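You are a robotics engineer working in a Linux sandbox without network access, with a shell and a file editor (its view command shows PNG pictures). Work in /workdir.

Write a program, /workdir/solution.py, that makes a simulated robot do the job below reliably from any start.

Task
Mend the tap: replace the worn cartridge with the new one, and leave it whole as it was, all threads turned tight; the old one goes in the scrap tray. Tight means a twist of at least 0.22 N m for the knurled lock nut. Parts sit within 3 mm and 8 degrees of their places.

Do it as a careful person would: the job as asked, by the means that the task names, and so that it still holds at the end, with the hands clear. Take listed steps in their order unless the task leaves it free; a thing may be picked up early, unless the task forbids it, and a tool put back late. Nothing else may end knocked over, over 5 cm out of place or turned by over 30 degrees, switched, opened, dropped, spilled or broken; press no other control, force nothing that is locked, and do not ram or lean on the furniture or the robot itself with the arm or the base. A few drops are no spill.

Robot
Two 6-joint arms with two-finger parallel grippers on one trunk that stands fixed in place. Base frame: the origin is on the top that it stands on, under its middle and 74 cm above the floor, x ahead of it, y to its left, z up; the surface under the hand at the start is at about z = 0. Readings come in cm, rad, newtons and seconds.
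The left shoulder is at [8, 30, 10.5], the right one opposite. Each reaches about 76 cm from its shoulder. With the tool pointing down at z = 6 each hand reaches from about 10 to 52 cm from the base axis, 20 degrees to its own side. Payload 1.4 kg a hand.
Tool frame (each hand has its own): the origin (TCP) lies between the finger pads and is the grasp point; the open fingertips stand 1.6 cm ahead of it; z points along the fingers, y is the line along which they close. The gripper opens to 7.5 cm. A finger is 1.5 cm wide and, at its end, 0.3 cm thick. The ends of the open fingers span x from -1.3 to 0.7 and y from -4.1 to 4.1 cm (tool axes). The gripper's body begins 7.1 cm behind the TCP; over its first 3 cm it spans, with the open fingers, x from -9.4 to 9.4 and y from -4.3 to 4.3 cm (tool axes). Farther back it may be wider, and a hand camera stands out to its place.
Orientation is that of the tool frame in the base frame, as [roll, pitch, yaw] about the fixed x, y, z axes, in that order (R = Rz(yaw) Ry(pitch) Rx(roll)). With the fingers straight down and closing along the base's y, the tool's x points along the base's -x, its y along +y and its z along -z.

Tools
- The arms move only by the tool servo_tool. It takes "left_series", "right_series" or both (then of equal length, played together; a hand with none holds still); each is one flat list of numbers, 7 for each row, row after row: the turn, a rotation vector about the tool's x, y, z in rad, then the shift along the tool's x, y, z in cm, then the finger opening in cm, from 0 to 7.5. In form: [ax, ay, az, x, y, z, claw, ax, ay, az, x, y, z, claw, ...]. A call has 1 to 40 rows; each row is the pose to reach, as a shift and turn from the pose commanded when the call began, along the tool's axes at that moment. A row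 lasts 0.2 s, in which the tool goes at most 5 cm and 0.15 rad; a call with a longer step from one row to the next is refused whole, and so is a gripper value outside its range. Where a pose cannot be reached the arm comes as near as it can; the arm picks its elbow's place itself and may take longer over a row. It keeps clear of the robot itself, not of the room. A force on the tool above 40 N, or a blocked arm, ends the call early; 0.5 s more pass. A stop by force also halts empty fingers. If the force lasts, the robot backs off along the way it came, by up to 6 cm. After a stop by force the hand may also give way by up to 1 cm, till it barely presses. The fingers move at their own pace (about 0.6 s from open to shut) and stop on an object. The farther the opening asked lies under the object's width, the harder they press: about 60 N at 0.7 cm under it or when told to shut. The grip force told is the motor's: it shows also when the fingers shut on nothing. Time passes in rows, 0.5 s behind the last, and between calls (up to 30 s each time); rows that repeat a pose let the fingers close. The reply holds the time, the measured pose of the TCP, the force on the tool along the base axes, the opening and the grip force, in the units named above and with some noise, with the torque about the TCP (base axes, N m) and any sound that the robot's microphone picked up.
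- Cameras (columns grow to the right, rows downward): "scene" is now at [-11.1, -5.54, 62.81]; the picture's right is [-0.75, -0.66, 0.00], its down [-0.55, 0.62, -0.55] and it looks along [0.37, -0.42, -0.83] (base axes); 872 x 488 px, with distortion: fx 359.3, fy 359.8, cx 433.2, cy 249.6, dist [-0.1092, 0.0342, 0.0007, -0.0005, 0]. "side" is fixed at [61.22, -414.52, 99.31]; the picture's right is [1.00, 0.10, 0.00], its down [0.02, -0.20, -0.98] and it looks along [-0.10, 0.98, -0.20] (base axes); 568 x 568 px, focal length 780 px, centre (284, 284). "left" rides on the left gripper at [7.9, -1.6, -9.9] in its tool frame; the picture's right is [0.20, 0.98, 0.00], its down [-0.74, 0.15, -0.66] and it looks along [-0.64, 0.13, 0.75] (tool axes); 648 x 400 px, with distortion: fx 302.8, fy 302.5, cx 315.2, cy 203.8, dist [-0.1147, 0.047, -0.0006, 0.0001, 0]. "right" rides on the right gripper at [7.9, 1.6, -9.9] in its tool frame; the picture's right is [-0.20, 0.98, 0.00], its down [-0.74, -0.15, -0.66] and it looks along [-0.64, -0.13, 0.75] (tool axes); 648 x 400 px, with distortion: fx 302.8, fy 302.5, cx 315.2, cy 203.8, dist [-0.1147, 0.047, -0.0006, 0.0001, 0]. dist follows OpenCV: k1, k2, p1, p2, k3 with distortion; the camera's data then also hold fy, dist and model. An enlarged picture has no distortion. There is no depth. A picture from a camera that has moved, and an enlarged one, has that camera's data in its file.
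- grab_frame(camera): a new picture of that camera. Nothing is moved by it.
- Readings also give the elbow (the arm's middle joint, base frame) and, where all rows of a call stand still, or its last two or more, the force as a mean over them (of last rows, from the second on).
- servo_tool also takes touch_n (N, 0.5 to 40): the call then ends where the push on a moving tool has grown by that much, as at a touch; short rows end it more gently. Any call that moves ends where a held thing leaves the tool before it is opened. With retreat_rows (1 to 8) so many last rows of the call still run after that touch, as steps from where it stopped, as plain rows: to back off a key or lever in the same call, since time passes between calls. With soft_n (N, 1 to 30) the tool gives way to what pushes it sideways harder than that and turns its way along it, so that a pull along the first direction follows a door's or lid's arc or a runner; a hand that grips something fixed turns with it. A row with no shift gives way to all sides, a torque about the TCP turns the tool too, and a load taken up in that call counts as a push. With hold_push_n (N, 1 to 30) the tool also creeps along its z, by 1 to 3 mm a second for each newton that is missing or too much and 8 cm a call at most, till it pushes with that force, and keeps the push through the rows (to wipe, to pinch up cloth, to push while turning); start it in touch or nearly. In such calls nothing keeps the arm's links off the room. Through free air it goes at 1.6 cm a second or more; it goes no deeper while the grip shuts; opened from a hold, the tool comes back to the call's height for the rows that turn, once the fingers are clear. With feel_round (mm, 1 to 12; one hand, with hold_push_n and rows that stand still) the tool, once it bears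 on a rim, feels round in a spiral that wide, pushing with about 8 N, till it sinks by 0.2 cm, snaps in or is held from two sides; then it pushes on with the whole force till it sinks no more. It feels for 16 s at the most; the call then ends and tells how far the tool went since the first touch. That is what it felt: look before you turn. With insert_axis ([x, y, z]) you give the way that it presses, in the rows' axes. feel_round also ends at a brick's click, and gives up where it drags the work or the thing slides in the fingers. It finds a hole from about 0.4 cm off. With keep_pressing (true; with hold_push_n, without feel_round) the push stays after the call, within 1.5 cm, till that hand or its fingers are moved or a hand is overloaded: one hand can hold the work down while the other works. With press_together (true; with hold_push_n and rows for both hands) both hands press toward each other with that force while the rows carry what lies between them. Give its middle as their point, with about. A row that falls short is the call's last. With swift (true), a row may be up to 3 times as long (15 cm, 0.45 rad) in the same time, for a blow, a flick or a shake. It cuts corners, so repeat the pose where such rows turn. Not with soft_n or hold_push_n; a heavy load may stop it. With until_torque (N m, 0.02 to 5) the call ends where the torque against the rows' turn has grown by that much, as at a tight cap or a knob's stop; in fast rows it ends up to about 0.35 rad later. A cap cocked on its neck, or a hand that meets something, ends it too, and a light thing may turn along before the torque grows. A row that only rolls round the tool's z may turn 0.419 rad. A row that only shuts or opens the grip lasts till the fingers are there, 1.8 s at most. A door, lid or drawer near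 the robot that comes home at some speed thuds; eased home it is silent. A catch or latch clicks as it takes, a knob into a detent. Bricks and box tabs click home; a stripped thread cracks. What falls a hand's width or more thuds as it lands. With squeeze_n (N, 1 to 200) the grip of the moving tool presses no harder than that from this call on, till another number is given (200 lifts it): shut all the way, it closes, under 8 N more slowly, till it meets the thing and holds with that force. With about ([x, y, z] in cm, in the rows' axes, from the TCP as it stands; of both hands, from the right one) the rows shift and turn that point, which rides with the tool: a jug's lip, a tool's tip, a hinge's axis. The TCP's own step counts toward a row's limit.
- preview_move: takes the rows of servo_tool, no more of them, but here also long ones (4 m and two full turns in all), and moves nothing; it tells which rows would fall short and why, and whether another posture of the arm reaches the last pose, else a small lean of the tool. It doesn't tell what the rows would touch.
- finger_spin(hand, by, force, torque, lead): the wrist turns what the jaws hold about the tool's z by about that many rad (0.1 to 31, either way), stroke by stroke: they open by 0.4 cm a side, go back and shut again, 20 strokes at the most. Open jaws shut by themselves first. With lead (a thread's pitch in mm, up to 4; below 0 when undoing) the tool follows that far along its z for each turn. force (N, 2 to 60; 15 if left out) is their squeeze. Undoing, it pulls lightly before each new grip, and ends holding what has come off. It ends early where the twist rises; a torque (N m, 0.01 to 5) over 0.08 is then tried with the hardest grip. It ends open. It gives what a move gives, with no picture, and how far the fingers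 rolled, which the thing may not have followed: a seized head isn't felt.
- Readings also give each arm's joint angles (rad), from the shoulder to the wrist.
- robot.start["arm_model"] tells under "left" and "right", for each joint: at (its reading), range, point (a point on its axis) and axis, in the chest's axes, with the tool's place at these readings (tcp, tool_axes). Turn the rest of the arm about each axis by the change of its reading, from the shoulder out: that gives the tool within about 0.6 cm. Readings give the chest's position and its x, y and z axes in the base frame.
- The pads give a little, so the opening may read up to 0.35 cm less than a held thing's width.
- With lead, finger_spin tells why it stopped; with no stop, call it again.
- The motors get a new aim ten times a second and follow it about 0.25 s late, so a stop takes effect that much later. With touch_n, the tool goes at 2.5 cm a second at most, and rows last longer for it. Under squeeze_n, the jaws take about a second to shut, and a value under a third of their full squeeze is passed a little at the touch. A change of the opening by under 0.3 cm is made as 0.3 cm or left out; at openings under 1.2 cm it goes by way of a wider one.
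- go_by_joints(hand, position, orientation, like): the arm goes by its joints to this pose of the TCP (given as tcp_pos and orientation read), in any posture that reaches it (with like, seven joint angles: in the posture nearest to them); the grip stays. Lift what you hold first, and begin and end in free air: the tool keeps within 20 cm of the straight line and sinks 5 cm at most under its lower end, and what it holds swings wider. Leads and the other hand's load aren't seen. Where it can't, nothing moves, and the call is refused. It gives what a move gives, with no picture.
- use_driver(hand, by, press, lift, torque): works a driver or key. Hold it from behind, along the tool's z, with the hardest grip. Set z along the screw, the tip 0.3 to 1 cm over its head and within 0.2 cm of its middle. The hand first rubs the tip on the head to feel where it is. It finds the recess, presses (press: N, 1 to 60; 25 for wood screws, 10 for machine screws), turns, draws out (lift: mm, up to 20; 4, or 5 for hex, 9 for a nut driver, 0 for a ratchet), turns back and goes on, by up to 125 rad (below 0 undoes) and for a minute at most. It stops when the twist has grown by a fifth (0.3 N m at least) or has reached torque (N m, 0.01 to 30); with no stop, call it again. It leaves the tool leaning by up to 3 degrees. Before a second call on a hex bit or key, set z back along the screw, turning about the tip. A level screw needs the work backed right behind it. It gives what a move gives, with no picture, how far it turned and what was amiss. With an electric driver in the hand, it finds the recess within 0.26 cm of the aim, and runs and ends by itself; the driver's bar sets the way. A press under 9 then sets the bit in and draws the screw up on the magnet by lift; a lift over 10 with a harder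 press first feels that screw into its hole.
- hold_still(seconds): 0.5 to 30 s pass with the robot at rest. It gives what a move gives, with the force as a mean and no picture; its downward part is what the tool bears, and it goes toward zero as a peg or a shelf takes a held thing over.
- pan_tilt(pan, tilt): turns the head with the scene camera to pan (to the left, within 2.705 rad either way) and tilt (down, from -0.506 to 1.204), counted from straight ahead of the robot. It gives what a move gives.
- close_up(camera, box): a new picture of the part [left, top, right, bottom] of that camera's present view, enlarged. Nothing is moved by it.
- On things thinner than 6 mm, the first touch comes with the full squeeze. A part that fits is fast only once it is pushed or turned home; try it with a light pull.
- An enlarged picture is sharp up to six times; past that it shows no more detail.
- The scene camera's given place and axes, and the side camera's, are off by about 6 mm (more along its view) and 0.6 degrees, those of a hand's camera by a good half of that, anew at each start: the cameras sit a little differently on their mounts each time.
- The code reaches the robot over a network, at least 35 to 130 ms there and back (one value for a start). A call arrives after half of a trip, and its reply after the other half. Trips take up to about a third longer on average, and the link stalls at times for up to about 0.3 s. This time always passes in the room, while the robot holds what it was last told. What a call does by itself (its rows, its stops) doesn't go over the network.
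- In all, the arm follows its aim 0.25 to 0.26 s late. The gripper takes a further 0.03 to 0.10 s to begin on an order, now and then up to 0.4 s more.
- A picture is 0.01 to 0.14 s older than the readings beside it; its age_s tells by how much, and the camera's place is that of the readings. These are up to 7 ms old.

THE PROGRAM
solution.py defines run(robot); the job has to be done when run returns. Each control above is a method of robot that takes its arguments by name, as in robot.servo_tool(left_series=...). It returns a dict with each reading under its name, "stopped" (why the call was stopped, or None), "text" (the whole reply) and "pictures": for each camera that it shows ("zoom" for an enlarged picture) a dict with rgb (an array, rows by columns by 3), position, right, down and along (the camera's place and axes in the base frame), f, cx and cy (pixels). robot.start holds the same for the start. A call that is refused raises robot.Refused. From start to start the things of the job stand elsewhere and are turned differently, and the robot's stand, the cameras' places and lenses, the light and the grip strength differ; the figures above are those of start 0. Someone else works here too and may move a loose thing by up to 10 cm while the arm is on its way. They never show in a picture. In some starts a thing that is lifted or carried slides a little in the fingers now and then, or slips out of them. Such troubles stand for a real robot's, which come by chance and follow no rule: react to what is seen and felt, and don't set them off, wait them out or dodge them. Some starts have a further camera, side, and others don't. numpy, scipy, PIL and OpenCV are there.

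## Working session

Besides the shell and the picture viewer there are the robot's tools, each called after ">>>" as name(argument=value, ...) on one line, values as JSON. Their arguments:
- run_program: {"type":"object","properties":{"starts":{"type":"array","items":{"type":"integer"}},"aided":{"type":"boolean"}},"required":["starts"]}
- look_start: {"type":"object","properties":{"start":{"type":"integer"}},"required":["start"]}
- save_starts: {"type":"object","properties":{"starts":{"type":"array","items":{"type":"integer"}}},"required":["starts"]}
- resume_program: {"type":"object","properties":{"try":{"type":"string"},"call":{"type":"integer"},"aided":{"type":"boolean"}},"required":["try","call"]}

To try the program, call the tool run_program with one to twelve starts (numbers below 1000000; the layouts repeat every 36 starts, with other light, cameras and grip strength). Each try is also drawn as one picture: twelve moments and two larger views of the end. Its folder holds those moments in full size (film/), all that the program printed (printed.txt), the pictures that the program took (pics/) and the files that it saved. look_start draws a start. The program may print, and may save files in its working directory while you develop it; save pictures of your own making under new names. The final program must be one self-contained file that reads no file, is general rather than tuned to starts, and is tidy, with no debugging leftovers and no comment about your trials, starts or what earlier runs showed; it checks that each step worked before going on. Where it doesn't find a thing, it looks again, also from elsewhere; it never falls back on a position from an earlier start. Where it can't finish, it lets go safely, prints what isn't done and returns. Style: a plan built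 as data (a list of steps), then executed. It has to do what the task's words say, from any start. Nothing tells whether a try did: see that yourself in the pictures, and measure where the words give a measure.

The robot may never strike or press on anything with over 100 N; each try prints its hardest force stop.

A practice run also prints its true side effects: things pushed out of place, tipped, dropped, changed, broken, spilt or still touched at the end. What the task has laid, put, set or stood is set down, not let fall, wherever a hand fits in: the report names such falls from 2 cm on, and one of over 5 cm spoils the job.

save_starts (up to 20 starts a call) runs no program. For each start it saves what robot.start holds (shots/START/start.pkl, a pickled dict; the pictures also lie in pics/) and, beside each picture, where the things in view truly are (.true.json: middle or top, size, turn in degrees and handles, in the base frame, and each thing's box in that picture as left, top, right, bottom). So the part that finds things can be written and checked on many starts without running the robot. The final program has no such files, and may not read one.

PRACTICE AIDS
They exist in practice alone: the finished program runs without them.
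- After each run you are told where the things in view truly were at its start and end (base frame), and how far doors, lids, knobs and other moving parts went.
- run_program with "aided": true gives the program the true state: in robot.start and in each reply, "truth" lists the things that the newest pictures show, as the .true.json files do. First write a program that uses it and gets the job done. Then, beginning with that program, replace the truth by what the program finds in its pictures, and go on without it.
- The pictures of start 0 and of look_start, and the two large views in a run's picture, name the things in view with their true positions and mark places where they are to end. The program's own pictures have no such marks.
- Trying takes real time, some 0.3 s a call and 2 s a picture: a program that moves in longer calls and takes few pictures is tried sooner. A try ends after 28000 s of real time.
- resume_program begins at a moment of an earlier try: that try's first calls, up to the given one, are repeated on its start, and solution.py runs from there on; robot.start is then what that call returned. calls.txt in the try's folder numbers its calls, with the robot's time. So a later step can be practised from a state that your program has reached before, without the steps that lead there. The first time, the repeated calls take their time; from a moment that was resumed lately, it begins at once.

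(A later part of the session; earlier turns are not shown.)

```bash
cd /workdir; cat src/d_scene.py; cat src/e_hand.py
```

```text
# ---------------------------------------------------------------- the bench, seen from above

CELL = 0.5
BENCH_GRID = np.stack(np.meshgrid(np.arange(-20, 70, CELL), np.arange(-80, 80, CELL), indexing="ij"), -1)
GROUND = np.dstack([BENCH_GRID, np.zeros(BENCH_GRID.shape[:2])])


def cell_of(points):
    index = np.round((np.asarray(points)[..., :2] - BENCH_GRID[0, 0]) / CELL).astype(int)
    return tuple(np.moveaxis(np.clip(index, 0, np.array(BENCH_GRID.shape[:2]) - 1), -1, 0))


def from_above(shot, mask, z=0.0):
    """The mask as it lies on the bench's grid at height z; 0 where the picture doesn't reach."""
    pixels = shot.project(GROUND + z * UP)
    return sample(mask.astype(np.float32), pixels) * shot.within(pixels)


def find_slab(shots, colour, half, z):
    """The place and turn at which a coloured rectangle fits the pictures best, with its score."""
    inner = np.max([from_above(s, coloured(s.image, colour), z) for s in shots], axis=0)
    bench = np.max([from_above(s, coloured(s.image, "bench"), z) for s in shots], axis=0)
    steps = np.arange(-28, 29) * CELL
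    around = np.stack(np.meshgrid(steps, steps, indexing="ij"), -1)
    best = 0.0, None
    for yaw in np.radians(np.arange(-90, 90, 5)):
        beyond = np.max(np.abs(around @ rot(yaw * UP)[:2, :2]) - half, axis=-1)
        body, rim = np.clip(0.5 - beyond / CELL, 0, 1), np.clip(1.5 - np.abs(beyond - 1.0) / CELL, 0, 1)
        body, rim = (np.float32(k / k.sum()) for k in (body, rim))
        fill = cv2.filter2D(inner, -1, body)
        score = np.sqrt(np.abs(fill)) * (fill + cv2.filter2D(bench - inner, -1, rim) - 2 * cv2.filter2D(bench, -1, body))
        peak = np.unravel_index(score.argmax(), score.shape)
        if score[peak] > best[0]:
            best = score[peak], upright(yaw, GROUND[peak])
    return best[1], best[0]


def find_tap(shot):
    """The tap's frame: origin on the bench under its axis, y toward the red dot. None if not seen."""
    guess, score = find_slab([shot], "wood", BOARD[:2], 0.5)
    if score < 0.2:
        return None
    spreads = [1e-4, 1e-4, 0.1, 2, 2, 1e-3]
    fit = sight_board(shot, guess, spreads, 1.0)
    around = corners_of((-0.25, 0, 0.25), (-0.25, 0, 0.25), [0])
    red, blue = (sample(shot.image[..., 0] - shot.image[..., 2], shot.project(fit.pose @ (dot + around))).mean()
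                 for dot in BODY_DOTS)
    if fit.support < 0.2 or abs(red - blue) < 25:
        return None
    return upright(fit.pose.yaw + np.pi * (red < blue), (*fit.pose.p[:2], 0))


def find_tray(shots):
    pose, score = find_slab(shots, "red", TRAY[:2] + 0.6, TRAY[2] / 2)
    return pose if score > 0.5 else None


def blue_things(shot):
    """Places on the bench of blue things as large as a cartridge's body, the likeliest first."""
    count, labels, stats, centres = cv2.connectedComponentsWithStats(coloured(shot.image, "blue").astype(np.uint8))
    bench, found = coloured(shot.image, "bench"), []
    for i in range(1, count):
        place = shot.at_height(centres[i], 1.7)[0]
        area = stats[i, 4] / shot.scale_at(place) ** 2
        if 2.5 < area < 22 and 0 < place[0] < 60 and abs(place[1]) < 65:
            on_bench = sample(bench.astype(np.float32), shot.project(place * [1, 1, 0] + circle(24, 4))).mean()
            if on_bench > 0.2:
                found.append((on_bench * min(area, 9), place * [1, 1, 0]))
    return [place for _, place in sorted(found, key=lambda f: -f[0])]


def block_round(points):
    """The smaller of the upright box and the upright cylinder that enclose the points."""
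    flat, top = np.float32(points[:, :2]), points[:, 2].max()
    middle, size, angle = cv2.minAreaRect(flat)
    centre, radius = cv2.minEnclosingCircle(flat)
    if np.pi * radius ** 2 < np.prod(size):
        return Block(upright(0, (*centre, 0)), (0, 0), radius, top)
    return Block(upright(np.radians(angle), (*middle, 0)), np.array(size) / 2, 0, top)


def block_corners(block, margin):
    feet = corners_of((-1, 1), (-1, 1), [0]) * [*block.half, 0]
    rims = np.vstack([circle(8, block.rounding + margin, z) for z in (0, block.top + margin / 2)])
    return block.place @ (feet[:, None] + rims).reshape(-1, 3)


def gaps(points, block):
    """For each point: the level distance from the block (below 0 inside it) and the height over its top."""
    x, y = np.moveaxis(np.abs((points[..., :2] - block.place.p[:2]) @ block.place.R[:2, :2]) - block.half, -1, 0)
    return signed_distance(x, y) - block.rounding, points[..., 2] - block.top


def signed_distance(a, b):
    """The distance from the quadrant in which both a and b are below 0."""
    return np.hypot(np.maximum(a, 0), np.maximum(b, 0)) + np.minimum(np.maximum(a, b), 0)


class Bench:
    """Which cells have shown bare, which lie under or behind known things, and which show something unknown."""

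    def __init__(self):
        self.bare, self.shaded, self.strange = np.zeros((3, *BENCH_GRID.shape[:2]), bool)

    def note(self, shot, blocks, pieces, reach):
        """Takes in a picture, up to reach cm from its camera; the blocks and the convex pieces are known."""
        known = shot.covered([block_corners(block, 1.8) for block in blocks])
        unknown = ~(coloured(shot.image, "benchlike") | known | (widened(shot.covered(pieces), 8) > 0))
        near = np.linalg.norm(BENCH_GRID - shot.pose.p[:2], axis=-1) < reach
        seen = near & (from_above(shot, coloured(shot.image, "bench")) > 0.5)
        under = np.any([gaps(GROUND, block)[0] < 1.8 for block in blocks], axis=0)
        if not self.shaded.any():
            self.shaded |= from_above(shot, known) > 0.5
        self.bare |= seen
        self.shaded |= under
        self.strange &= ~(seen | under)
        self.strange |= binary_opening(near & (from_above(shot, unknown) > 0.5), np.ones((2, 2)))

    def room(self):
        """For each cell, how far it is from where something unknown may stand; below 0 within that."""
        known = binary_closing(self.bare | self.shaded, np.ones((3, 3))) & ~self.strange
        return (distance_transform_edt(known) - distance_transform_edt(~known)) * CELL

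    def newcomers(self):
        """Places of small things that have turned up where the bench was bare."""
        count, _, stats, centres = cv2.connectedComponentsWithStats(np.uint8(self.strange & self.bare))
        return [np.r_[BENCH_GRID[0, 0] + CELL * centres[i, ::-1], 0] for i in range(1, count)
                if 2 < stats[i, 4] * CELL ** 2 < 120]


# ---------------------------------------------------------------- ways to hold a part and to lay it down

SIDE_COST, HEAD_COST = 8, 16


@functools.cache
def rests(part):
    """Directions in the part's frame that may point up when it is let go, and what each leaves to be done."""
    def tipped(ways, degrees, cost):
        return np.c_[np.sin(np.radians(degrees)) * ways + np.cos(np.radians(degrees)) * UP, np.full(len(ways), cost)]

    rows = [[(*UP, 0)]] + [tipped(circle(20), degrees, degrees / 7) for degrees in (6, 12, 18)]
    if part is RING:
        rows += [np.multiply(row, [1, 1, -1, 1]) for row in rows]
    rows += [tipped(side_rests(part), degrees, SIDE_COST + cost) for degrees, cost in ((80, 0.6), (85, 0), (90, 0.4), (95, 2))]
    rows = np.vstack(rows + [[(*head_rest(part), HEAD_COST)]])
    return rows[:, :3], rows[:, 3]


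def slant_cost(z_slope, y_slope):
    """What it costs that the tool leans, given the upward shares of its z and y axes."""
    lean = np.arccos(np.clip(-z_slope, -1, 1))
    return 1.2 * lean + 30 * np.maximum(lean - 1.0, 0) + 3 * np.abs(y_slope)


def rest_costs(part, turns, places):
    """For each pose of the tool in the part's frame and each rest: the cost of letting go in that way."""
    ups, costs = rests(part)
    points = hand_points(part.opening)
    slopes = np.float32(ups @ turns)
    lowest = functools.reduce(np.minimum, (slopes @ point for point in np.float32(points[ConvexHull(points).vertices])))
    dip = (part.corners @ ups.T).min(axis=0) + 0.1 - lowest - places @ ups.T
    return costs + 12 * np.maximum(dip, 0) + slant_cost(slopes[..., 2], slopes[..., 1])


@functools.cache
def grips_of(part):
    """Poses of the tool in the part's frame (rotations, positions), and how far each is from the straight grip."""
    depth, spare = part.grip - part.pinch[2], max(np.ptp(part.waist) / 2 - 0.45, 0)
    yaws, pitches, heights, depths = (column.ravel() for column in np.meshgrid(
        np.radians(np.arange(0, 360, 6)), np.radians(np.arange(-180, 180, 4)),
        np.unique([-spare, 0, spare]), np.unique([depth, max(depth, 1.25)])))
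    turns = Rotation.from_euler("ZY", np.c_[yaws, np.pi + pitches]).as_matrix()
    places = part.pinch + heights[:, None] * UP - depths[:, None] * turns[:, :, 2]
    awkward = 0.5 * np.abs(heights) + 2 * (depths - depth) + 0.1 * np.abs(pitches)
    costs = np.concatenate([rest_costs(part, *rows).min(axis=1)
                            for rows in zip(np.array_split(turns, 20), np.array_split(places, 20))])
    return turns, places, costs + awkward + 3 * (awkward > 1e-6)


def fingers_fit(part, grip):
    """Whether the fingers, at this pose in the part's frame, get round its waist without meeting the rest of it."""
    points = grip.inv() @ part.solid.edges[::3, :3]
    points = np.vstack([points + shift for shift in ((0.25, 0, -0.25), (-0.25, 0, -0.25))])
    return not any(fingers_solid(opening).inside(points).any() for opening in (part.width + 0.2, part.opening))


def settled(part, pose, surface):
    """The pose into which the part tips when it is let go on a surface at this height."""
    ups = np.array([UP, head_rest(part), *side_rests(part)])
    corners = pose @ part.corners
    pivot = corners[corners[:, 2].argmin()]
    pose = Pose(turn_between(pose.R @ ups[np.argmax(ups @ pose.R[2])], UP), pivot) @ pose.shifted(-pivot)
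    return pose.shifted((surface - (pose @ part.corners)[:, 2].min()) * UP)


# ---------------------------------------------------------------- the arm

JOINTS = [0, 1, 3, 4, 5, 6]


class Chain:
    """The arm's kinematics in terms of the motors' readings."""

    def __init__(self, model, chest):
        self.zero = np.array(model["at"])[JOINTS]
        self.low, self.high = (np.array(model["range"])[JOINTS] + [0.025, -0.025]).T
        self.points = np.array(model["point"])[JOINTS] + chest
        self.axes = unit(np.array(model["axis"])[JOINTS])
        self.tool = Pose(Rotation.from_matrix(np.transpose(model["tool_axes"])).as_matrix(), model["tcp"] + chest)

    def links(self, q):
        """The tool's pose, and the joints' places and axes."""
        link, points, axes = Pose(), [], []
        for point, axis, angle in zip(self.points, self.axes, q - self.zero):
            points.append(link @ point)
            axes.append(link.R @ axis)
            turn = rot(axis * angle)
            link = link @ Pose(turn, point - turn @ point)
        return link @ self.tool, np.array(points), np.array(axes)

    def forward(self, q):
        """The tool's pose and the Jacobian of its twist."""
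        tool, points, axes = self.links(q)
        return tool, np.c_[axes, np.cross(axes, tool.p - points)].T

    def inverse(self, pose, q, offsets):
        """Readings that bring the tool to pose; at a joint's limit the tool leans instead."""
        weights = np.array([2, 2, 2, 1, 1, 1.0])
        for _ in range(25):
            tool, jacobian = self.forward(q + offsets)
            jacobian, miss = weights[:, None] * jacobian, weights * tool.twist_to(pose)
            step = np.linalg.lstsq(jacobian, miss, rcond=None)[0]
            free = ~(((q >= self.high) & (step > 0)) | ((q <= self.low) & (step < 0)))
            step = np.linalg.lstsq(jacobian * free, miss, rcond=None)[0]
            size = np.abs(step).max()
            q = np.clip(q + step * min(1.0, 0.4 / max(size, 1e-9)), self.low, self.high)
            if size < 1e-3:
                break
        return q


class Hand:
    """One arm with its camera. Poses are true ones: the errors of the readings are calibrated away."""

    def __init__(self, robot, side):
        self.robot, self.side = robot, side
        self.chain = Chain(robot.start["arm_model"][side], np.array(robot.start["chest position"]))
        self.heard = ""
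        self.take_readings(robot.start)
        self.aim = self.chain.forward(self.q)[0]
        self.opening = 7.5
        self.offsets, self.foot, self.fix = np.zeros(6), np.zeros(3), Pose()
        self.mount = self.aim.inv() @ Shot(robot.start["pictures"][side]).pose
        self.mount_seen = self.gain = None
        self.views = []

    def take_readings(self, reply):
        """Keeps a reply's readings; the coarse joint angles are refined by the tool's pose."""
        q = np.array(reply[self.side + "_joint angles"])[JOINTS]
        read = Pose(Rotation.from_euler("xyz", reply[self.side + "_orientation"]).as_matrix(),
                    reply[self.side + "_tcp_pos"])
        tool, jacobian = self.chain.forward(q)
        self.q = q + np.linalg.lstsq(jacobian, tool.twist_to(read), rcond=None)[0]
        self.twist = reply[self.side + "_ft_torque"][2]
        self.width = reply[self.side + "_gripper_width"]
        self.heard += str(reply.get("heard", ""))

    def modelled(self, q):
        return self.chain.forward(q + self.offsets)[0].shifted(self.foot)

    @property
    def tool(self):
        return self.fix @ self.modelled(self.q)

    def polar(self, point):
        """Bearing and distance of a point from the arm's foot."""
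        x, y = point[:2] - self.chain.points[0, :2] - self.foot[:2]
        return np.arctan2(y, x), np.hypot(x, y)

    def at_polar(self, bearing, distance, z):
        return np.r_[self.chain.points[0, :2] + self.foot[:2] + distance * rot(bearing * UP)[:2, 0], z]

    def pieces(self):
        """Convex bodies that enclose the arm and its gripper."""
        joints = self.chain.links(self.q + self.offsets)[1] + self.foot
        joints[0, 2] = 0
        links = [np.vstack([a + 7.5 * sphere(24), b + 7.5 * sphere(24)]) for a, b in zip(joints, joints[1:])]
        return links + [self.tool @ (hand_points(self.width)[:, None] + 2 * sphere(8)).reshape(-1, 3)]

    def joints_for(self, pose, near=None):
        if near is None:
            bearing = self.polar(pose.p)[0]
            near = np.array([bearing, 0.2, 1.9, 1.2, 1.57, np.clip(wrap(bearing - pose.yaw), -2, 2)])
        return self.chain.inverse((self.fix.inv() @ pose).shifted(-self.foot), near, self.offsets)

    def reaches(self, pose, lean=0.01):
        miss = (self.fix @ self.modelled(self.joints_for(pose))).twist_to(pose)
        return np.linalg.norm(miss[:3]) < lean and np.linalg.norm(miss[3:]) < 0.3

    # Seeing

    def look(self):
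        picture = self.robot.grab_frame(camera=self.side)["pictures"][self.side]
        if self.gain is None:
            self.gain = white_balance(Shot(picture))
        return Shot(picture, self.gain).placed(self.tool @ self.mount)

    def zoom(self, shot, points):
        """A close-up, from where shot was taken, of the part of it that shows these points."""
        return close_up(self.robot, self.side, shot, points).placed(self.tool @ self.mount)

    def fingers(self):
        return self.tool, fingers_solid(self.width)

    def find_mount(self):
        """Measures where the camera sits against the open fingers."""
        shot = self.zoom(self.look(), self.tool @ [(x, y, z) for x, z in ((1, 2.2), (-1, -1.5)) for y in (-5, 5)])
        fit = sight_fingers(shot.placed(self.mount), self.width)
        if fit.support < 0.5:
            return False
        self.mount_seen = self.mount, fit
        self.mount = fit.pose.inv() @ self.mount
        return True

    def sight_tap(self, tap, reach=1.0):
        """Looks at the tap's board and corrects the hand's pose by it. Returns the picture, or None."""
        shot = self.look()
        fit = sight_board(shot, tap, [0.03 * reach] * 3 + [0.7 * reach] * 3, reach)
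        if fit.support < 0.3:
            return None
        camera = tap @ fit.pose.inv() @ shot.pose
        carry = np.eye(6)
        carry[3:, :3] = np.cross(np.eye(3), camera.p - tap.p).T
        spread = carry @ np.linalg.inv(fit.information) @ carry.T + np.diag([0.002] * 3 + [0.04] * 3) ** 2
        if all(np.abs(q - self.q).max() > 0.08 for q, _, _ in self.views) and len(self.views) < 12:
            self.views.append((self.q, camera, np.linalg.inv(np.linalg.cholesky(spread))))
            self.calibrate()
        self.fix = camera @ self.mount.inv() @ self.modelled(self.q).inv()
        return shot.placed(camera)

    def calibrate(self):
        """Fits the joints' offsets, the arm's foot and the camera's mount to the views of the tap."""
        given, fingers = self.mount_seen
        trust = np.linalg.cholesky(fingers.information).T

        def misses(x):
            self.offsets, self.foot = x[:6], x[6:9]
            self.mount = fingers.pose.nudged(x[9:]).inv() @ given
            rows = [weight @ (self.modelled(q) @ self.mount).twist_to(camera) for q, camera, weight in self.views]
            return np.concatenate(rows + [x[:6] / [0.03, 0.015, 0.015, 0.06, 0.06, 0.06], x[6:9] / [1, 1, 0.4],
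                                          trust @ x[9:]])

        misses(least_squares(misses, np.r_[self.offsets, self.foot, np.zeros(6)], loss="soft_l1", f_scale=2,
                             x_scale="jac", max_nfev=15).x)

    # Moving

    def follow(self, poses, opening=None, step=2.5, turn=0.12, hold=1, **options):
        """Goes through the poses, by at most step cm and turn rad a row. Returns the last reply."""
        self.opening = self.opening if opening is None else opening
        q, aims = self.joints_for(poses[0], self.q), [self.aim]
        for pose in poses:
            q = self.joints_for(pose, q)
            aims.append(self.chain.forward(q)[0])
        legs = [a.twist_to(b) for a, b in zip(aims, aims[1:])]
        costs = [max(np.linalg.norm(leg[:3]) / turn, np.linalg.norm(leg[3:]) / step, 1e-6) for leg in legs]
        marks = np.r_[0, np.cumsum(costs)]
        shares = np.ones(int(np.ceil(marks[-1])) + (marks[-1] > 1.5))
        shares[[0, -1]] = 0.5
        stations = np.interp(np.cumsum(shares) / shares.sum() * marks[-1], marks, np.arange(len(marks)))
        stations = np.minimum(stations, len(legs) - 1e-9)
        rows = [aims[int(s)].nudged(legs[int(s)] * (s % 1)) for s in stations] + [aims[-1]] * hold
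        return self.play(rows, [self.opening] * len(rows), **options)

    def play(self, aims, openings, **options):
        """Sends poses, given as readings, as rows; a stop or a shortfall ends them early."""
        while True:
            count = next((i for i, aim in enumerate(aims[:40]) if (self.aim.inv() @ aim).R.trace() < -0.9),
                         min(len(aims), 40))
            rows = [self.aim.inv() @ aim for aim in aims[:count]]
            series = [np.r_[rotvec(row.R), row.p, opening] for row, opening in zip(rows, openings)]
            reply = self.robot.servo_tool(**{self.side + "_series": np.ravel(series).tolist()}, **options)
            self.take_readings(reply)
            if reply["stopped"] or any("out of reach" in key for key in reply):
                self.rebase()
                return reply
            self.aim, aims, openings = aims[count - 1], aims[count:], openings[count:]
            if not aims:
                return reply

    def rebase(self):
        """Counts the next move from where the tool is."""
        self.aim = self.chain.forward(self.q)[0]

    def take_up_lag(self):
        """Lets the next move make up for most of what the tool trails its aim by."""
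        lag = self.aim.twist_to(self.chain.forward(self.q)[0])
        self.aim = self.aim.nudged(0.7 * lag * np.repeat([np.linalg.norm(lag[:3]) > 0.018, 1], 3))

    def go(self, pose, **options):
        return self.follow([pose], **options)

    def set_opening(self, opening, **options):
        self.opening = opening
        return self.play([self.aim] * 2, [opening] * 2, **options)
```

```bash
cd /workdir; sed -n 1,330p src/f_job.py
```

```text
# ---------------------------------------------------------------- the job

SQUEEZE = 45
TIGHT = 0.6                 # N m as read; the wrist's own friction makes up about 0.15 of it
CARRY_HEIGHT = 8.6
REACH = 43
STANDING = [0.02, 0.02, 0.3, 2, 2, 1]
IN_FINGERS = [0.015, 0.1, 0.3, 0.5, 0.05, 0.5]
ON_TAP = [0.06, 0.06, 0.2, 0.2, 0.15, 0.4]


class Trouble(Exception):
    """A step didn't work; it may be tried again."""


class Job:
    """What is known of the bench, and the steps of the repair."""

    def __init__(self, robot):
        self.robot = robot
        self.hands = [Hand(robot, side) for side in ("left", "right")]
        self.homes = {hand: hand.tool for hand in self.hands}
        self.hand = self.fitter = self.tap = self.tray = self.scene_gain = None
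        self.fitted = {part: part.seat for part in (WORN, NUT, RING, DOME, LEVER)}
        self.loose = {}
        self.held = self.in_hand = None
        self.bare = np.zeros(BENCH_GRID.shape[:2], bool)
        self.low = self.bare.copy()
        self.clutter = np.zeros((0, 3))

    # Knowing the bench

    def scene(self):
        picture = self.robot.grab_frame(camera="scene")["pictures"]["scene"]
        if self.scene_gain is None:
            self.scene_gain = white_balance(Shot(picture))
        return Shot(picture, self.scene_gain)

    def scene_views(self):
        """Pictures of the scene camera, with the head turned this way and that and the arm elsewhere."""
        for again in (False, True):
            if again and self.hand:
                self.withdraw()
            for pan in (0.0, -0.6, 0.6):
                self.robot.pan_tilt(pan=pan, tilt=1.05)
                yield self.scene()

    def survey(self):
        """Finds the tap, calibrates the nearer hand on it, and maps the bench."""
        for first in self.scene_views():
            self.tap = find_tap(first)
            if self.tap:
                break
        else:
            raise Trouble("the tap isn't to be seen")
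        self.spot_cartridge(first)
        self.fitter = min(self.hands, key=lambda hand: hand.polar(self.tap.p)[1])
        self.use(self.fitter)
        shots = [first, self.scene()]
        self.tray = find_tray(shots)
        if NEW not in self.loose:
            self.spot_cartridge(shots[1])
        for shot in shots:
            self.bare |= from_above(shot, coloured(shot.image, "bench"), 0) > 0.5
        ground = np.dstack([BENCH_GRID, np.zeros(self.bare.shape)])
        for height in np.arange(0, 14, 1.5):
            beside, above = gaps(ground + (first.pose.p - ground) * height / first.pose.p[2], self.blocks())
            self.low |= ((beside < 2) & (above < 1.5)).any(axis=0)

    def spot_cartridge(self, shot):
        """Looks for the new cartridge in the scene camera's present view."""
        for place in blue_things(shot)[:4]:
            zoom = close_up(self.robot, "scene", shot, surroundings(NEW, upright(0, place), 3))
            fit = fit_part(zoom, NEW, upright(0, place), np.eye(3), STANDING, [], reach=1.6)
            if fit.support > 0.45 and right_colour(zoom, NEW, fit.pose):
                self.loose[NEW] = upright(fit.pose.yaw, zoom.at_height(zoom.project(fit.pose.p), 0)[0])
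                return True
        return False

    def blocks(self, but=None):
        """The known things on the bench, as upright blocks."""
        tap = self.tap
        blocks = [Block(tap, (4.6, 12.4), 1.0), Block(tap, (2.0, 9.2), 3.8), Block(tap, (2.8, 2.8), BODY_TOP),
                  Block(tap @ upright(0, (-4, 0, 0)), (3.0, 1.3), 4.5)]
        if self.tray:
            blocks.append(Block(self.tray, (6.8, 6.5), TRAY[2]))
        placed = {part: self.on_axis(height) for part, height in self.fitted.items()} | self.loose
        return blocks + [block for part, pose in placed.items() if part is not but for block in blocks_of(part, pose)]

    def robot_blocks(self):
        """The head's pole, the arms' feet and the idle hand."""
        posts = [(0, 0)] + [hand.chain.points[0, :2] for hand in self.hands]
        return ([Block(upright(0, (*post, 0)), (5, 5), 40) for post in posts]
                + [Block(upright(hand.tool.yaw, hand.tool.p), (10, 7), 40) for hand in self.hands if hand is not self.hand])

    def on_axis(self, height):
        return self.tap.shifted(height * UP)

    def see_clutter(self, shot, around, part, pose):
        """Notes the points round a place that aren't bare bench in the hand's picture, the part aside."""
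        near = np.linalg.norm(BENCH_GRID - around[:2], axis=-1) < 6.0
        ground = np.c_[BENCH_GRID[near], np.full(near.sum(), around[2])]
        pixels = shot.project(ground)
        taken = shot.within(pixels, 2) & ~coloured(sample(shot.image, pixels), "bench")
        for place, solid in (self.hand.fingers(), (pose, part.solid)):
            for side in ((1, 0, 0), (-1, 0, 0), (0, 1, 0), (0, -1, 0), (0, 0, 0)):
                points = place.inv() @ (ground[taken] + 0.8 * np.array(side))
                taken[taken] = ~solid.hides(points, place.inv() @ shot.pose.p, reach=28)
        self.clutter = ground[taken]

    # Moving about

    def use(self, hand):
        """Makes this the working hand; the first time, it is calibrated on the tap."""
        if self.hand not in (None, hand):
            self.withdraw()
        self.hand = hand
        bearing, distance = hand.polar(self.tap.p)
        middle = self.tap.p - max(distance - 29, 0) * rot(bearing * UP)[:, 0]
        for turn, beyond in ((0, 4.5), (0.6, 2), (-0.6, 0), (0, -2.5), (0.3, 4.5), (-0.3, 2)):
            if len(hand.views) >= 3:
                return
            yaw = self.view_yaw() + turn
            self.travel(pointing_down(yaw, middle + rot(yaw * UP) @ (beyond, 0, 16.5)), margin=1.2, opening=7.5)
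            if hand.mount_seen or hand.find_mount():
                hand.sight_tap(self.tap, 1.5 if hand.views else 4.5)
        if len(hand.views) < 2:
            raise Trouble("the hand's camera doesn't find the tap")

    def hand_for(self, point, preferred):
        """The preferred hand if it reaches the point, else the nearer one."""
        return min(self.hands, key=lambda hand: (hand is not preferred or hand.polar(point)[1] > REACH, hand.polar(point)[1]))

    def view_yaw(self):
        """The tool's yaw at which its camera sees the tap's board broadside."""
        bearing = self.hand.polar(self.tap.p)[0]
        return bearing + 0.9 * wrap(self.tap.yaw - bearing, np.pi)

    def load_points(self):
        points = hand_points(self.hand.width)
        return np.vstack([points, self.in_hand @ part_points(self.held)]) if self.held else points

    def travel(self, goal, margin=0.9, opening=None):
        """Goes to goal in an arc round the arm's foot, above everything on the way."""
        hand, start = self.hand, self.hand.tool
        ends = []
        for pose in (start, goal):
            bearing, distance = hand.polar(pose.p)
            lean = rotvec(pose.R @ pointing_down(pose.yaw, pose.p).R.T)
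            ends.append(np.r_[bearing, distance, wrap(pose.yaw - bearing), lean])
        foot = start.p[:2] - ends[0][1] * rot(ends[0][0] * UP)[:2, 0]
        way = np.linalg.norm(goal.p[:2] - start.p[:2]) + 9 * abs(ends[1][2] - ends[0][2])
        points, path, heights = self.load_points(), [], []
        for bearing, distance, swivel, *lean in np.linspace(*ends, int(way / 1.2) + 2):
            pose = pointing_down(bearing + swivel, (*(foot + distance * rot(bearing * UP)[:2, 0]), 0))
            path.append(pose.nudged(np.r_[lean, 0, 0, 0]))
            beside, above = gaps(path[-1] @ points, self.blocks())
            floor = CARRY_HEIGHT - (path[-1] @ points)[:, 2].min() if way > 3 else min(start.p[2], goal.p[2])
            heights.append(max(floor, margin - above[beside < 1.6].min(initial=99)))
        heights = np.maximum(heights, np.linspace(start.p[2], goal.p[2], len(path)))
        heights = maximum_filter1d(heights, 3)
        heights = np.minimum(np.maximum.accumulate(heights), np.maximum.accumulate(heights[::-1])[::-1])
        poses = [pose.shifted(z * UP) for pose, z in zip(path, heights)] + [goal]
        if self.check(hand.follow(poses, opening, turn=0.14)):
            raise Trouble("the hand met something on its way")

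    def move(self, goal, **options):
        """A straight move. Returns whether a touch or a torque ended it early."""
        return self.check(self.hand.go(goal, **options))

    def check(self, reply):
        if self.held and not self.grips(self.held):
            lost, self.held = self.held, None
            self.loose[lost] = upright((self.hand.tool @ self.in_hand).yaw, self.hand.tool.p * [1, 1, 0])
            raise Trouble(f"the {lost.name} slipped out of the fingers")
        return bool(reply["stopped"])

    def sink(self, goal, heights, touch=11):
        """Lowers the tool by stages to these heights over goal. Returns whether it met nothing.

        The joints' friction sets the tool off to one side as it sinks; each stage steers against that."""
        for height in heights:
            self.hand.take_up_lag()
            if self.move(goal.shifted(height * UP), step=0.4, touch_n=touch, hold=0):
                return False
        return True

    def rise_to(self, height):
        tool = self.hand.tool
        self.move(tool.shifted(max(height - tool.p[2], 0) * UP), step=0.8)

    def sight(self):
        shot = self.hand.sight_tap(self.tap) or self.hand.sight_tap(self.tap, 3)
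        if shot is None:
            raise Trouble("the hand's camera has lost the tap")
        return shot

    def withdraw(self):
        self.travel(self.homes[self.hand], opening=None if self.held else 7.5)

    # Gripping

    @staticmethod
    def grasp_at(part, pose, yaw):
        return pointing_down(yaw, pose.p + part.grip * UP)

    def grips(self, part):
        return -0.55 < self.hand.width - part.width < 0.3

    def shut_on(self, part, squeeze=SQUEEZE):
        self.hand.set_opening(0.0, squeeze_n=squeeze)
        if not self.grips(part):
            self.hand.set_opening(part.opening)
            raise Trouble(f"the fingers missed the {part.name}")

    def hold(self, part, pose):
        self.held, self.in_hand = part, self.hand.tool.inv() @ pose
        self.loose.pop(part, None)
        self.fitted.pop(part, None)

    def held_pose(self):
        return self.hand.tool @ self.in_hand

    def let_go(self):
        part, self.held = self.held, None
        self.hand.set_opening(part.opening)

    def close_fit(self, shot, part, guesses, axes, spreads, screens=()):
        """Fits the part in a close-up, from one guess after another till one of them is borne out."""
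        zoom = self.hand.zoom(shot, np.vstack([surroundings(part, guess, 0.7) for guess in guesses]))
        fits = []
        for guess in guesses:
            fits.append(fit_part(zoom, part, guess, axes, spreads, [self.hand.fingers(), *screens], 0.7))
            if fits[-1].support > 0.7:
                break
        return max(fits, key=lambda fit: fit.support)

    def measure_held(self, shot=None):
        """Measures how the held part sits between the fingers. Returns whether it sits about straight."""
        shot = shot or self.hand.look()
        tool = self.hand.tool
        centred = Pose(self.in_hand.R, self.in_hand.p * [1, 0, 1])
        guesses = [tool @ Pose(rot((0, pitch, 0)), UP) @ Pose(p=-UP) @ centred for pitch in (0, 0.15, -0.15, 0.35, -0.35)]
        fit = self.close_fit(shot, self.held, guesses, tool.R, IN_FINGERS)
        if fit.support < 0.4:
            return False
        self.in_hand = tool.inv() @ fit.pose
        return -self.in_hand.R[2, 2] > np.cos(0.13)

    def tool_for(self, pose, yaw):
        """The tool's pose that puts the held part at pose; of its like turns, the one nearest to yaw."""
        spare = wrap(yaw - (pose @ self.in_hand.inv()).yaw)
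        spare = 0.0 if self.held is LEVER else spare - wrap(spare, np.pi) if self.held.keyed else spare
        return pose @ upright(spare) @ self.in_hand.inv()

    def fetch(self, part, hand=None):
        """Gets the part into a hand's fingers from wherever it is, by way of the other hand if need be."""
        if self.held is not part:
            if part in self.loose and np.linalg.norm(self.loose[part].p - self.tap.p) < 4:
                self.on_tap(part)
            if part in self.fitted:
                self.take_off(part)
            else:
                self.pick_up(part, hand or self.hand)
        if hand not in (None, self.hand):
            self.put_aside(part, hand)
            self.pick_up(part, hand)

    # Taking parts off the tap

    def over_tap(self, opening):
        self.use(self.fitter)
        top = max([STEM_TOP] + [height + part.height for part, height in self.fitted.items()])
        self.travel(pointing_down(self.view_yaw(), self.tap.p + (top + 2.5) * UP), opening=opening)
        return self.sight()

    def on_tap(self, part):
        """Looks whether the part is on the tap, notes its height, and returns how it lies against its seat."""
        self.loose.pop(part, None)
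        self.fitted.setdefault(part, part.seat)
        screens = [(self.tap, TAP_BODY)] if part.keyed else [(self.on_axis(NEW.seat), CARTRIDGE_BODY)] * (part is not LEVER)
        guesses = [self.on_axis(height) for height in np.arange(part.seat, part.entry + 0.5, 0.9)]
        fit = self.close_fit(self.over_tap(7.5), part, guesses, self.tap.R, ON_TAP, screens)
        if fit.support < 0.55:
            del self.fitted[part]
            self.loose[part] = self.tap
            return None
        self.fitted[part] = max(fit.pose.p[2], part.seat)
        return self.on_axis(part.seat).inv() @ fit.pose

    def take_off(self, part):
        """Grips the part on the tap and lifts it clear; the nut is unscrewed first."""
        if part not in self.fitted:
            return
        self.over_tap(part.opening)
        grasp = self.grasp_at(part, self.on_axis(self.fitted[part]), self.view_yaw())
        if not self.sink(grasp, (self.hand.tool.p[2] - grasp.p[2] - 1, 1.0, 0.4, 0.0)):
            self.rise_to(STEM_TOP + 2.5)
            raise Trouble(f"the fingers met something on their way to the {part.name}")
        if part is NUT:
            grasp = self.unscrew()
        else:
            self.shut_on(part)
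        lift = part.clear + 1.0 - self.fitted[part]
        self.hold(part, self.on_axis(self.fitted[part]))
        if self.move(grasp.shifted(0.9 * UP), step=0.15, hold=0) or self.move(grasp.shifted(lift * UP), step=0.5, touch_n=20):
            self.leave_on_tap()
            raise Trouble(f"the {part.name} doesn't come off")

    def stroke_ends(self):
        """The lowest and the highest yaw that the wrist can hold at the nut."""
        yaws = [yaw for yaw in self.hand.polar(self.tap.p)[0] + np.arange(-2.3, 2.3, 0.05)
                if self.hand.reaches(self.grasp_at(NUT, self.on_axis(NUT.seat), yaw))]
        return min(yaws) + 0.1, max(yaws) - 0.1

    def wrist_yaw(self):
        bearing = self.hand.polar(self.tap.p)[0]
        return bearing + wrap(self.hand.tool.yaw - bearing)

    def roll(self, end, rise=0.0, **options):
        """Turns the tool about the nut's axis to the yaw end, rising by rise cm on the way."""
        start = self.wrist_yaw()
        poses = [self.grasp_at(NUT, self.on_axis(self.fitted[NUT] + rise * t), start + t * (end - start))
                 for t in np.linspace(0, 1, int(abs(end - start) / 0.25) + 2)]
        return self.check(self.hand.follow(poses, **{"turn": 0.14, "hold": 0, **options}))

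    def regrip_nut(self, yaw, squeeze):
        self.hand.set_opening(NUT.opening)
```

```bash
cd /workdir; sed -n 330,650p src/f_job.py
```

```text
        self.hand.set_opening(NUT.opening)
        self.roll(yaw, turn=0.25, swift=True)
        self.shut_on(NUT, squeeze)

    def unscrew(self):
        """Turns the nut, stroke by stroke, till a light pull lifts it. Returns the grasp."""
        low, high = self.stroke_ends()
        free = NUT.seat + THREAD_LENGTH
        for _ in range(12):
            self.regrip_nut(low, SQUEEZE)
            rise = min((high - low) / (2 * np.pi) * THREAD_PITCH, max(free + 0.03 - self.fitted[NUT], 0))
            self.roll(high, rise)
            self.fitted[NUT] += rise
            grasp, before = self.grasp_at(NUT, self.on_axis(self.fitted[NUT]), high), self.hand.tool.p[2]
            if self.fitted[NUT] > free - 0.05:
                self.move(grasp.shifted(0.7 * UP), step=0.15, touch_n=12)
                risen = self.hand.tool.p[2] - before
                if risen > 0.35:
                    self.fitted[NUT] += risen
                    return grasp.shifted(risen * UP)
        self.hand.set_opening(NUT.opening)
        raise Trouble("the lock nut doesn't come loose")

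    # Putting parts down

    def free_spots(self, part, hands):
        """Poses of the tool for standing the held part on bare bench within the hands' reach, the best first."""
        ground = np.c_[BENCH_GRID[::3, ::3].reshape(-1, 2), np.zeros(BENCH_GRID[::3, ::3].size // 2)]
        room = distance_transform_edt(self.bare) * CELL
        headroom = distance_transform_edt(self.bare | self.low) * CELL
        ground = np.array([point for point in ground[room[cell_of(ground)] > part.radius + 1.5]
                           if all(17 < hand.polar(point)[1] < 40 for hand in hands)]).reshape(-1, 3)
        own, gripper = self.in_hand @ part_points(part), hand_points(part.opening)
        spots = []
        for point in ground:
            bearing, distance = self.hand.polar(point)
            swivels = np.array([0.0, -0.6, 0.6, -1.2, 1.2])
            tools = [pointing_down(bearing + swivel, point + part.grip * UP) for swivel in swivels]
            parts, grippers = (np.array([tool @ points for tool in tools]) for points in (own, gripper))
            gap = np.min([clearance(parts, self.blocks()) - 1.5, room[cell_of(parts)].min(axis=1) - 0.5,
                          clearance(grippers, self.blocks() + self.robot_blocks()),
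                          headroom[cell_of(grippers)].min(axis=1) + 1], axis=0)
            cost = (np.linalg.norm(point - self.tap.p) + 2 * abs(swivels) + 5 * np.maximum(3.5 - gap, 0)
                    + 1.5 * max(distance - 33, 0))
            spots += [(c, tool) for c, tool, g in zip(cost, tools, gap) if g > 1.2]
        return [tool for _, tool in sorted(spots, key=lambda spot: spot[0])]

    def stand(self, point, yaw):
        """Lowers the held part onto the surface at point till it bears, lets go and rises."""
        part = self.held
        goal = self.tool_for(upright(self.held_pose().yaw - self.hand.tool.yaw + yaw, point), yaw)
        if self.in_hand.R[2, 2] > -np.cos(0.3):
            goal = pointing_down(yaw, goal.p)
        if self.move(goal.shifted(1.7 * UP), step=0.5, touch_n=11, hold=0):
            self.rise_to(CARRY_HEIGHT + part.grip)
            raise Trouble(f"something is in the way of the {part.name}")
        for _ in range(4):
            before = self.hand.tool.p[2]
            self.move(goal.shifted(-1.2 * UP), step=0.15, touch_n=6, hold=0)
            if self.hand.tool.p[2] > before - 0.2:
                break
        pose = self.held_pose()
        self.loose[part] = upright(pose.yaw, pose.p)
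        self.let_go()
        self.rise_to(self.hover(part, yaw).p[2])

    def hover(self, part, yaw):
        return pointing_down(yaw, self.loose[part].p + max(part.height + 2.8, 7.5) * UP)

    def put_aside(self, part, taker=None):
        """Stands the part on a free spot of the bench, within the taker's reach too."""
        self.fetch(part)
        for _ in range(5):
            spot = next((tool for tool in self.free_spots(part, {self.hand, taker or self.fitter})
                         if self.hand.reaches(tool)), None)
            if spot is None:
                break
            point = spot.p * [1, 1, 0]
            self.travel(spot.shifted(CARRY_HEIGHT * UP))
            shot = self.hand.look()
            self.measure_held(shot)
            self.see_clutter(shot, point, part, self.held_pose())
            near = self.clutter[np.linalg.norm(self.clutter - point, axis=1) < 5]
            if len(near) * CELL ** 2 < 3 and np.linalg.norm(self.hand.tool.p[:2] - point[:2]) < 1.5:
                self.stand(point, spot.yaw)
                return self.locate(part)
            self.bare[cell_of(np.vstack([near, point]))] = False
        raise Trouble(f"there is no room for the {part.name}")

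    def discard(self, part):
        """Stands the part in the scrap tray."""
        for _ in range(4):
            self.tray = self.tray or next(filter(None, (find_tray([shot]) for shot in self.scene_views())), None)
            if self.tray is None:
                raise Trouble("the scrap tray isn't to be seen")
            self.fetch(part, self.hand_for(self.tray.p, self.hand))
            aim = self.tray.p
            yaw = self.best_yaw(part, upright(0, aim + TRAY_FLOOR * UP))
            self.travel(self.grasp_at(part, upright(0, aim + 5 * UP), yaw))
            shot = self.hand.look()
            self.tray = find_tray([shot])
            if self.tray and np.linalg.norm(self.tray.p - aim) < 1.8:
                self.measure_held(shot)
                self.stand(self.tray.p + TRAY_FLOOR * UP, yaw)
                self.locate(part)
                if np.all(np.abs(self.tray.inv() @ self.loose[part].p)[:2] < TRAY[:2] - 1.5):
                    return
        raise Trouble(f"the {part.name} doesn't get into the scrap tray")

    # Picking parts up

    def best_yaw(self, part, pose):
        """The tool's yaw for a part at pose: clear of other things, and handy for fitting it."""
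        hand, bearing = self.hand, self.hand.polar(pose.p)[0]
        headroom = distance_transform_edt(self.bare | self.low) * CELL
        blocks = self.blocks(but=part) + self.robot_blocks()
        options = []
        for yaw in bearing + np.arange(-1.9, 1.91, 0.1):
            tool = self.grasp_at(part, pose, yaw)
            points = tool @ hand_points(part.opening)
            tips = points[points[:, 2] < pose.p[2] + 3]
            room = np.linalg.norm((tips[:, None] - self.clutter)[..., :2], axis=-1)
            cost = 3 * max(1.5 - clearance(points, blocks), 0) + 3 * np.mean(headroom[cell_of(points)] < 1)
            cost += min(0.15 * np.sum(room < 0.8), 4) + 0.15 * abs(yaw - bearing) + 0.3 * abs(wrap(yaw - hand.tool.yaw))
            fitting = wrap(self.tap.yaw + yaw - pose.yaw - self.view_yaw(), np.pi if part.keyed else 2 * np.pi)
            cost += abs(fitting) * (3 if part is LEVER else 1.5 if part is NEW else 0.5 * (part in (RING, DOME)))
            if hand.reaches(tool, lean=0.06):
                options.append((cost, yaw))
        if not options:
            raise Trouble(f"the place of the {part.name} is out of reach")
        return min(options)[1]

    def find_standing(self, part, reach):
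        """Looks from where the hand is for the part at its last known place, then within reach of that."""
        shot, known = self.hand.look(), self.loose[part]

        def guesses():
            if shot.within(shot.project(known.p), 20):
                yield known
            if reach:
                yield from standing_guesses(shot, part, known.p * [1, 1, 0], reach, [self.hand.fingers()])

        for guess in guesses():
            fit = self.close_fit(shot, part, [guess], np.eye(3), STANDING)
            if fit.support > 0.5 and fit.pose.tilt < 0.12 and right_colour(shot, part, fit.pose):
                self.loose[part] = upright(fit.pose.yaw if part.keyed or part.dots else known.yaw, fit.pose.p)
                self.see_clutter(shot, fit.pose.p, part, fit.pose)
                return True
        return False

    def locate(self, part):
        """Finds the loose part with the hand's camera, from other places too."""
        if self.find_standing(part, 13):
            return
        known, yaw = self.loose[part].p * [1, 1, 0], self.hand.tool.yaw
        for offset in ((-7, 0, 14), (-4, 9, 14), (-4, -9, 14), (6, 0, 14), (-14, 0, 14)):
            view = pointing_down(yaw, known + rot(yaw * UP) @ offset)
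            if self.hand.reaches(view, lean=0.25) and clearance(view @ hand_points(7.5), self.robot_blocks()) > 0:
                self.travel(view, opening=7.5)
                if self.find_standing(part, 20):
                    return
        if not (part is NEW and any(self.spot_cartridge(shot) for shot in self.scene_views())):
            raise Trouble(f"the {part.name} isn't to be found")

    def pick_up(self, part, preferred):
        """Takes the part from the bench."""
        if part not in self.loose and not any(self.spot_cartridge(shot) for shot in self.scene_views()):
            raise Trouble(f"the {part.name} isn't to be seen")
        for _ in range(5):
            self.use(self.hand_for(self.loose[part].p, preferred))
            self.travel(self.hover(part, self.best_yaw(part, self.loose[part])), opening=part.opening)
            self.locate(part)
            yaw = self.best_yaw(part, self.loose[part])
            if np.linalg.norm(self.hand.tool.twist_to(self.hover(part, yaw)) * [0, 0, 4, 1, 1, 0]) < 1.6:
                break
        else:
            raise Trouble(f"the {part.name} keeps moving")
        grasp = self.grasp_at(part, self.loose[part], yaw)
        self.move(self.hover(part, yaw), opening=part.opening, hold=0)
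        if not (self.sink(grasp, (self.hand.tool.p[2] - grasp.p[2] - 1, 1.0)) and self.find_standing(part, 0)):
            self.rise_to(self.hover(part, yaw).p[2])
            raise Trouble(f"the {part.name} isn't between the fingers")
        grasp = self.grasp_at(part, self.loose[part], yaw)
        if not self.sink(grasp, (0.45, 0.05), touch=8) and self.hand.tool.p[2] > grasp.p[2] + 0.35:
            self.rise_to(self.hover(part, yaw).p[2])
            raise Trouble(f"the fingers met something beside the {part.name}")
        self.shut_on(part)
        self.hold(part, self.loose[part])
        self.rise_to(grasp.p[2] + 1.5)
        self.measure_held()

    # Fitting parts

    def line_up(self):
        """Measures tap and part afresh. Returns the tool's pose at the entry, or None if the part is askew."""
        if self.measure_held(self.sight()):
            return self.tool_for(self.on_axis(self.held.entry), self.view_yaw())

    def lower_on(self, part, rest):
        """Brings the part over the tap and lowers it till it bears, with its foot at about the height rest."""
        above = part.clear - part.entry
        for _ in range(5):
            self.fetch(part, self.fitter)
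            goal = self.tool_for(self.on_axis(part.entry), self.view_yaw())
            self.travel(goal.shifted((above + 2.0) * UP))
            self.sink(goal, (above + 1.3,))
            goal = self.line_up()
            if goal and above:
                goal = self.sink(goal, (above + 0.7, above + 0.2, 1.2)) and self.line_up()
            if goal and self.hover_at_entry(goal):
                self.move(goal.shifted((rest - part.entry - 0.4) * UP), step=0.15, touch_n=9, hold=0)
                if self.held_pose().p[2] < rest + 0.25:
                    return
            self.rise_to(part.clear + part.grip + 1.5)
            if goal is None:
                self.put_aside(part)
        raise Trouble(f"the {part.name} doesn't go on")

    def hover_at_entry(self, goal):
        """Sinks till the part is about to enter, anew if it comes out off the axis."""
        for again in range(4):
            if again:
                self.move(goal.shifted(1.3 * UP), step=0.5, hold=0)
                self.move(goal.shifted(0.8 * UP), step=0.4, hold=0)
            if not self.sink(goal, (0.8, 0.5, 0.25)[bool(again):]):
                return False
            if np.linalg.norm((self.held_pose().p - self.tap.p)[:2]) < 0.08:
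                break
        return True

    def leave_on_tap(self):
        self.fitted[self.held] = max(self.held_pose().p[2], self.held.seat)
        self.let_go()

    def confirm(self, part):
        """Rises and checks that the part sits in its place."""
        self.rise_to(max(self.fitted[part] + part.height, STEM_TOP) + 2.5)
        seen = self.on_tap(part)
        if (seen is None or np.linalg.norm(seen.p) > (0.12 if part is NUT else 0.22) or seen.tilt > 0.08
                or (part is LEVER and abs(seen.yaw) > 0.1)):
            raise Trouble(f"the {part.name} doesn't sit right")
        self.fitted[part] = part.seat

    def put_on(self, part):
        self.lower_on(part, part.seat)
        self.leave_on_tap()
        self.confirm(part)

    def snap_on(self, part):
        """Sets the part on the tap and presses it home, harder if it isn't heard to snap."""
        self.hand.heard = ""
        self.lower_on(part, part.seat + 0.25)
        for push in (20, 26, 32):
            self.hand.rebase()
            self.move(self.hand.tool.shifted(-1.0 * UP), step=0.1, touch_n=push)
            if "snap" in self.hand.heard:
                break
        self.leave_on_tap()
        self.confirm(part)

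    def screw_on(self, part):
        """Sets the nut on its thread, runs it down with a light grip and tightens it."""
        self.lower_on(part, part.seat + THREAD_LENGTH)
        self.leave_on_tap()
        self.fitted[part] = part.seat + THREAD_LENGTH
        low, high = self.stroke_ends()
        for _ in range(12):
            self.regrip_nut(high, 15)
            drop = min((high - low) / (2 * np.pi) * THREAD_PITCH, self.fitted[part] - part.seat)
            stopped = self.roll(low, -drop - 0.15, until_torque=0.25)
            self.fitted[part] -= drop * min((high - self.wrist_yaw()) / (high - low), 1)
            if stopped and self.tighten():
                return self.confirm(part)
        self.hand.set_opening(part.opening)
        raise Trouble("the lock nut doesn't get tight")

    def tighten(self):
        """Twists the nut by small steps till the wrist, standing still, reads the torque for tight."""
        self.regrip_nut(self.hand.polar(self.tap.p)[0], 60)
        start, readings = self.hand.aim, [0.0]
        for step in range(1, 19):
            self.hand.play([start @ upright(0.03 * step)] * 4, [0.0] * 4)
            readings.append(self.hand.twist)
            if min(readings[-2:]) > TIGHT - 0.1 and readings[-1] > TIGHT:
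                break
        self.hand.play([self.hand.aim @ upright(-0.06)] * 2, [0.0] * 2)
        self.hand.set_opening(NUT.opening)
        return readings[-1] > TIGHT

    def give_up(self):
        """Sets down what is held and takes the hand away, as far as that can be done."""
        for action, arguments in ((self.put_aside, [self.held]), (self.withdraw, [])):
            try:
                if self.hand and all(arguments):
                    action(*arguments)
            except (Trouble, self.robot.Refused):
                pass


PLAN = [
    ("find the tap", Job.survey),
    ("pull off the lever", Job.take_off, LEVER),
    ("put the lever aside", Job.put_aside, LEVER),
    ("pull off the dome", Job.take_off, DOME),
    ("put the dome aside", Job.put_aside, DOME),
    ("lift off the red ring", Job.take_off, RING),
    ("put the red ring aside", Job.put_aside, RING),
    ("unscrew the lock nut", Job.take_off, NUT),
    ("put the lock nut aside", Job.put_aside, NUT),
    ("draw out the worn cartridge", Job.take_off, WORN),
    ("put the worn cartridge in the scrap tray", Job.discard, WORN),
    ("put in the new cartridge", Job.put_on, NEW),
    ("screw the lock nut tight", Job.screw_on, NUT),
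    ("put on the red ring", Job.put_on, RING),
    ("press on the dome", Job.snap_on, DOME),
    ("press on the lever", Job.snap_on, LEVER),
    ("take the hand away", Job.withdraw),
]
```

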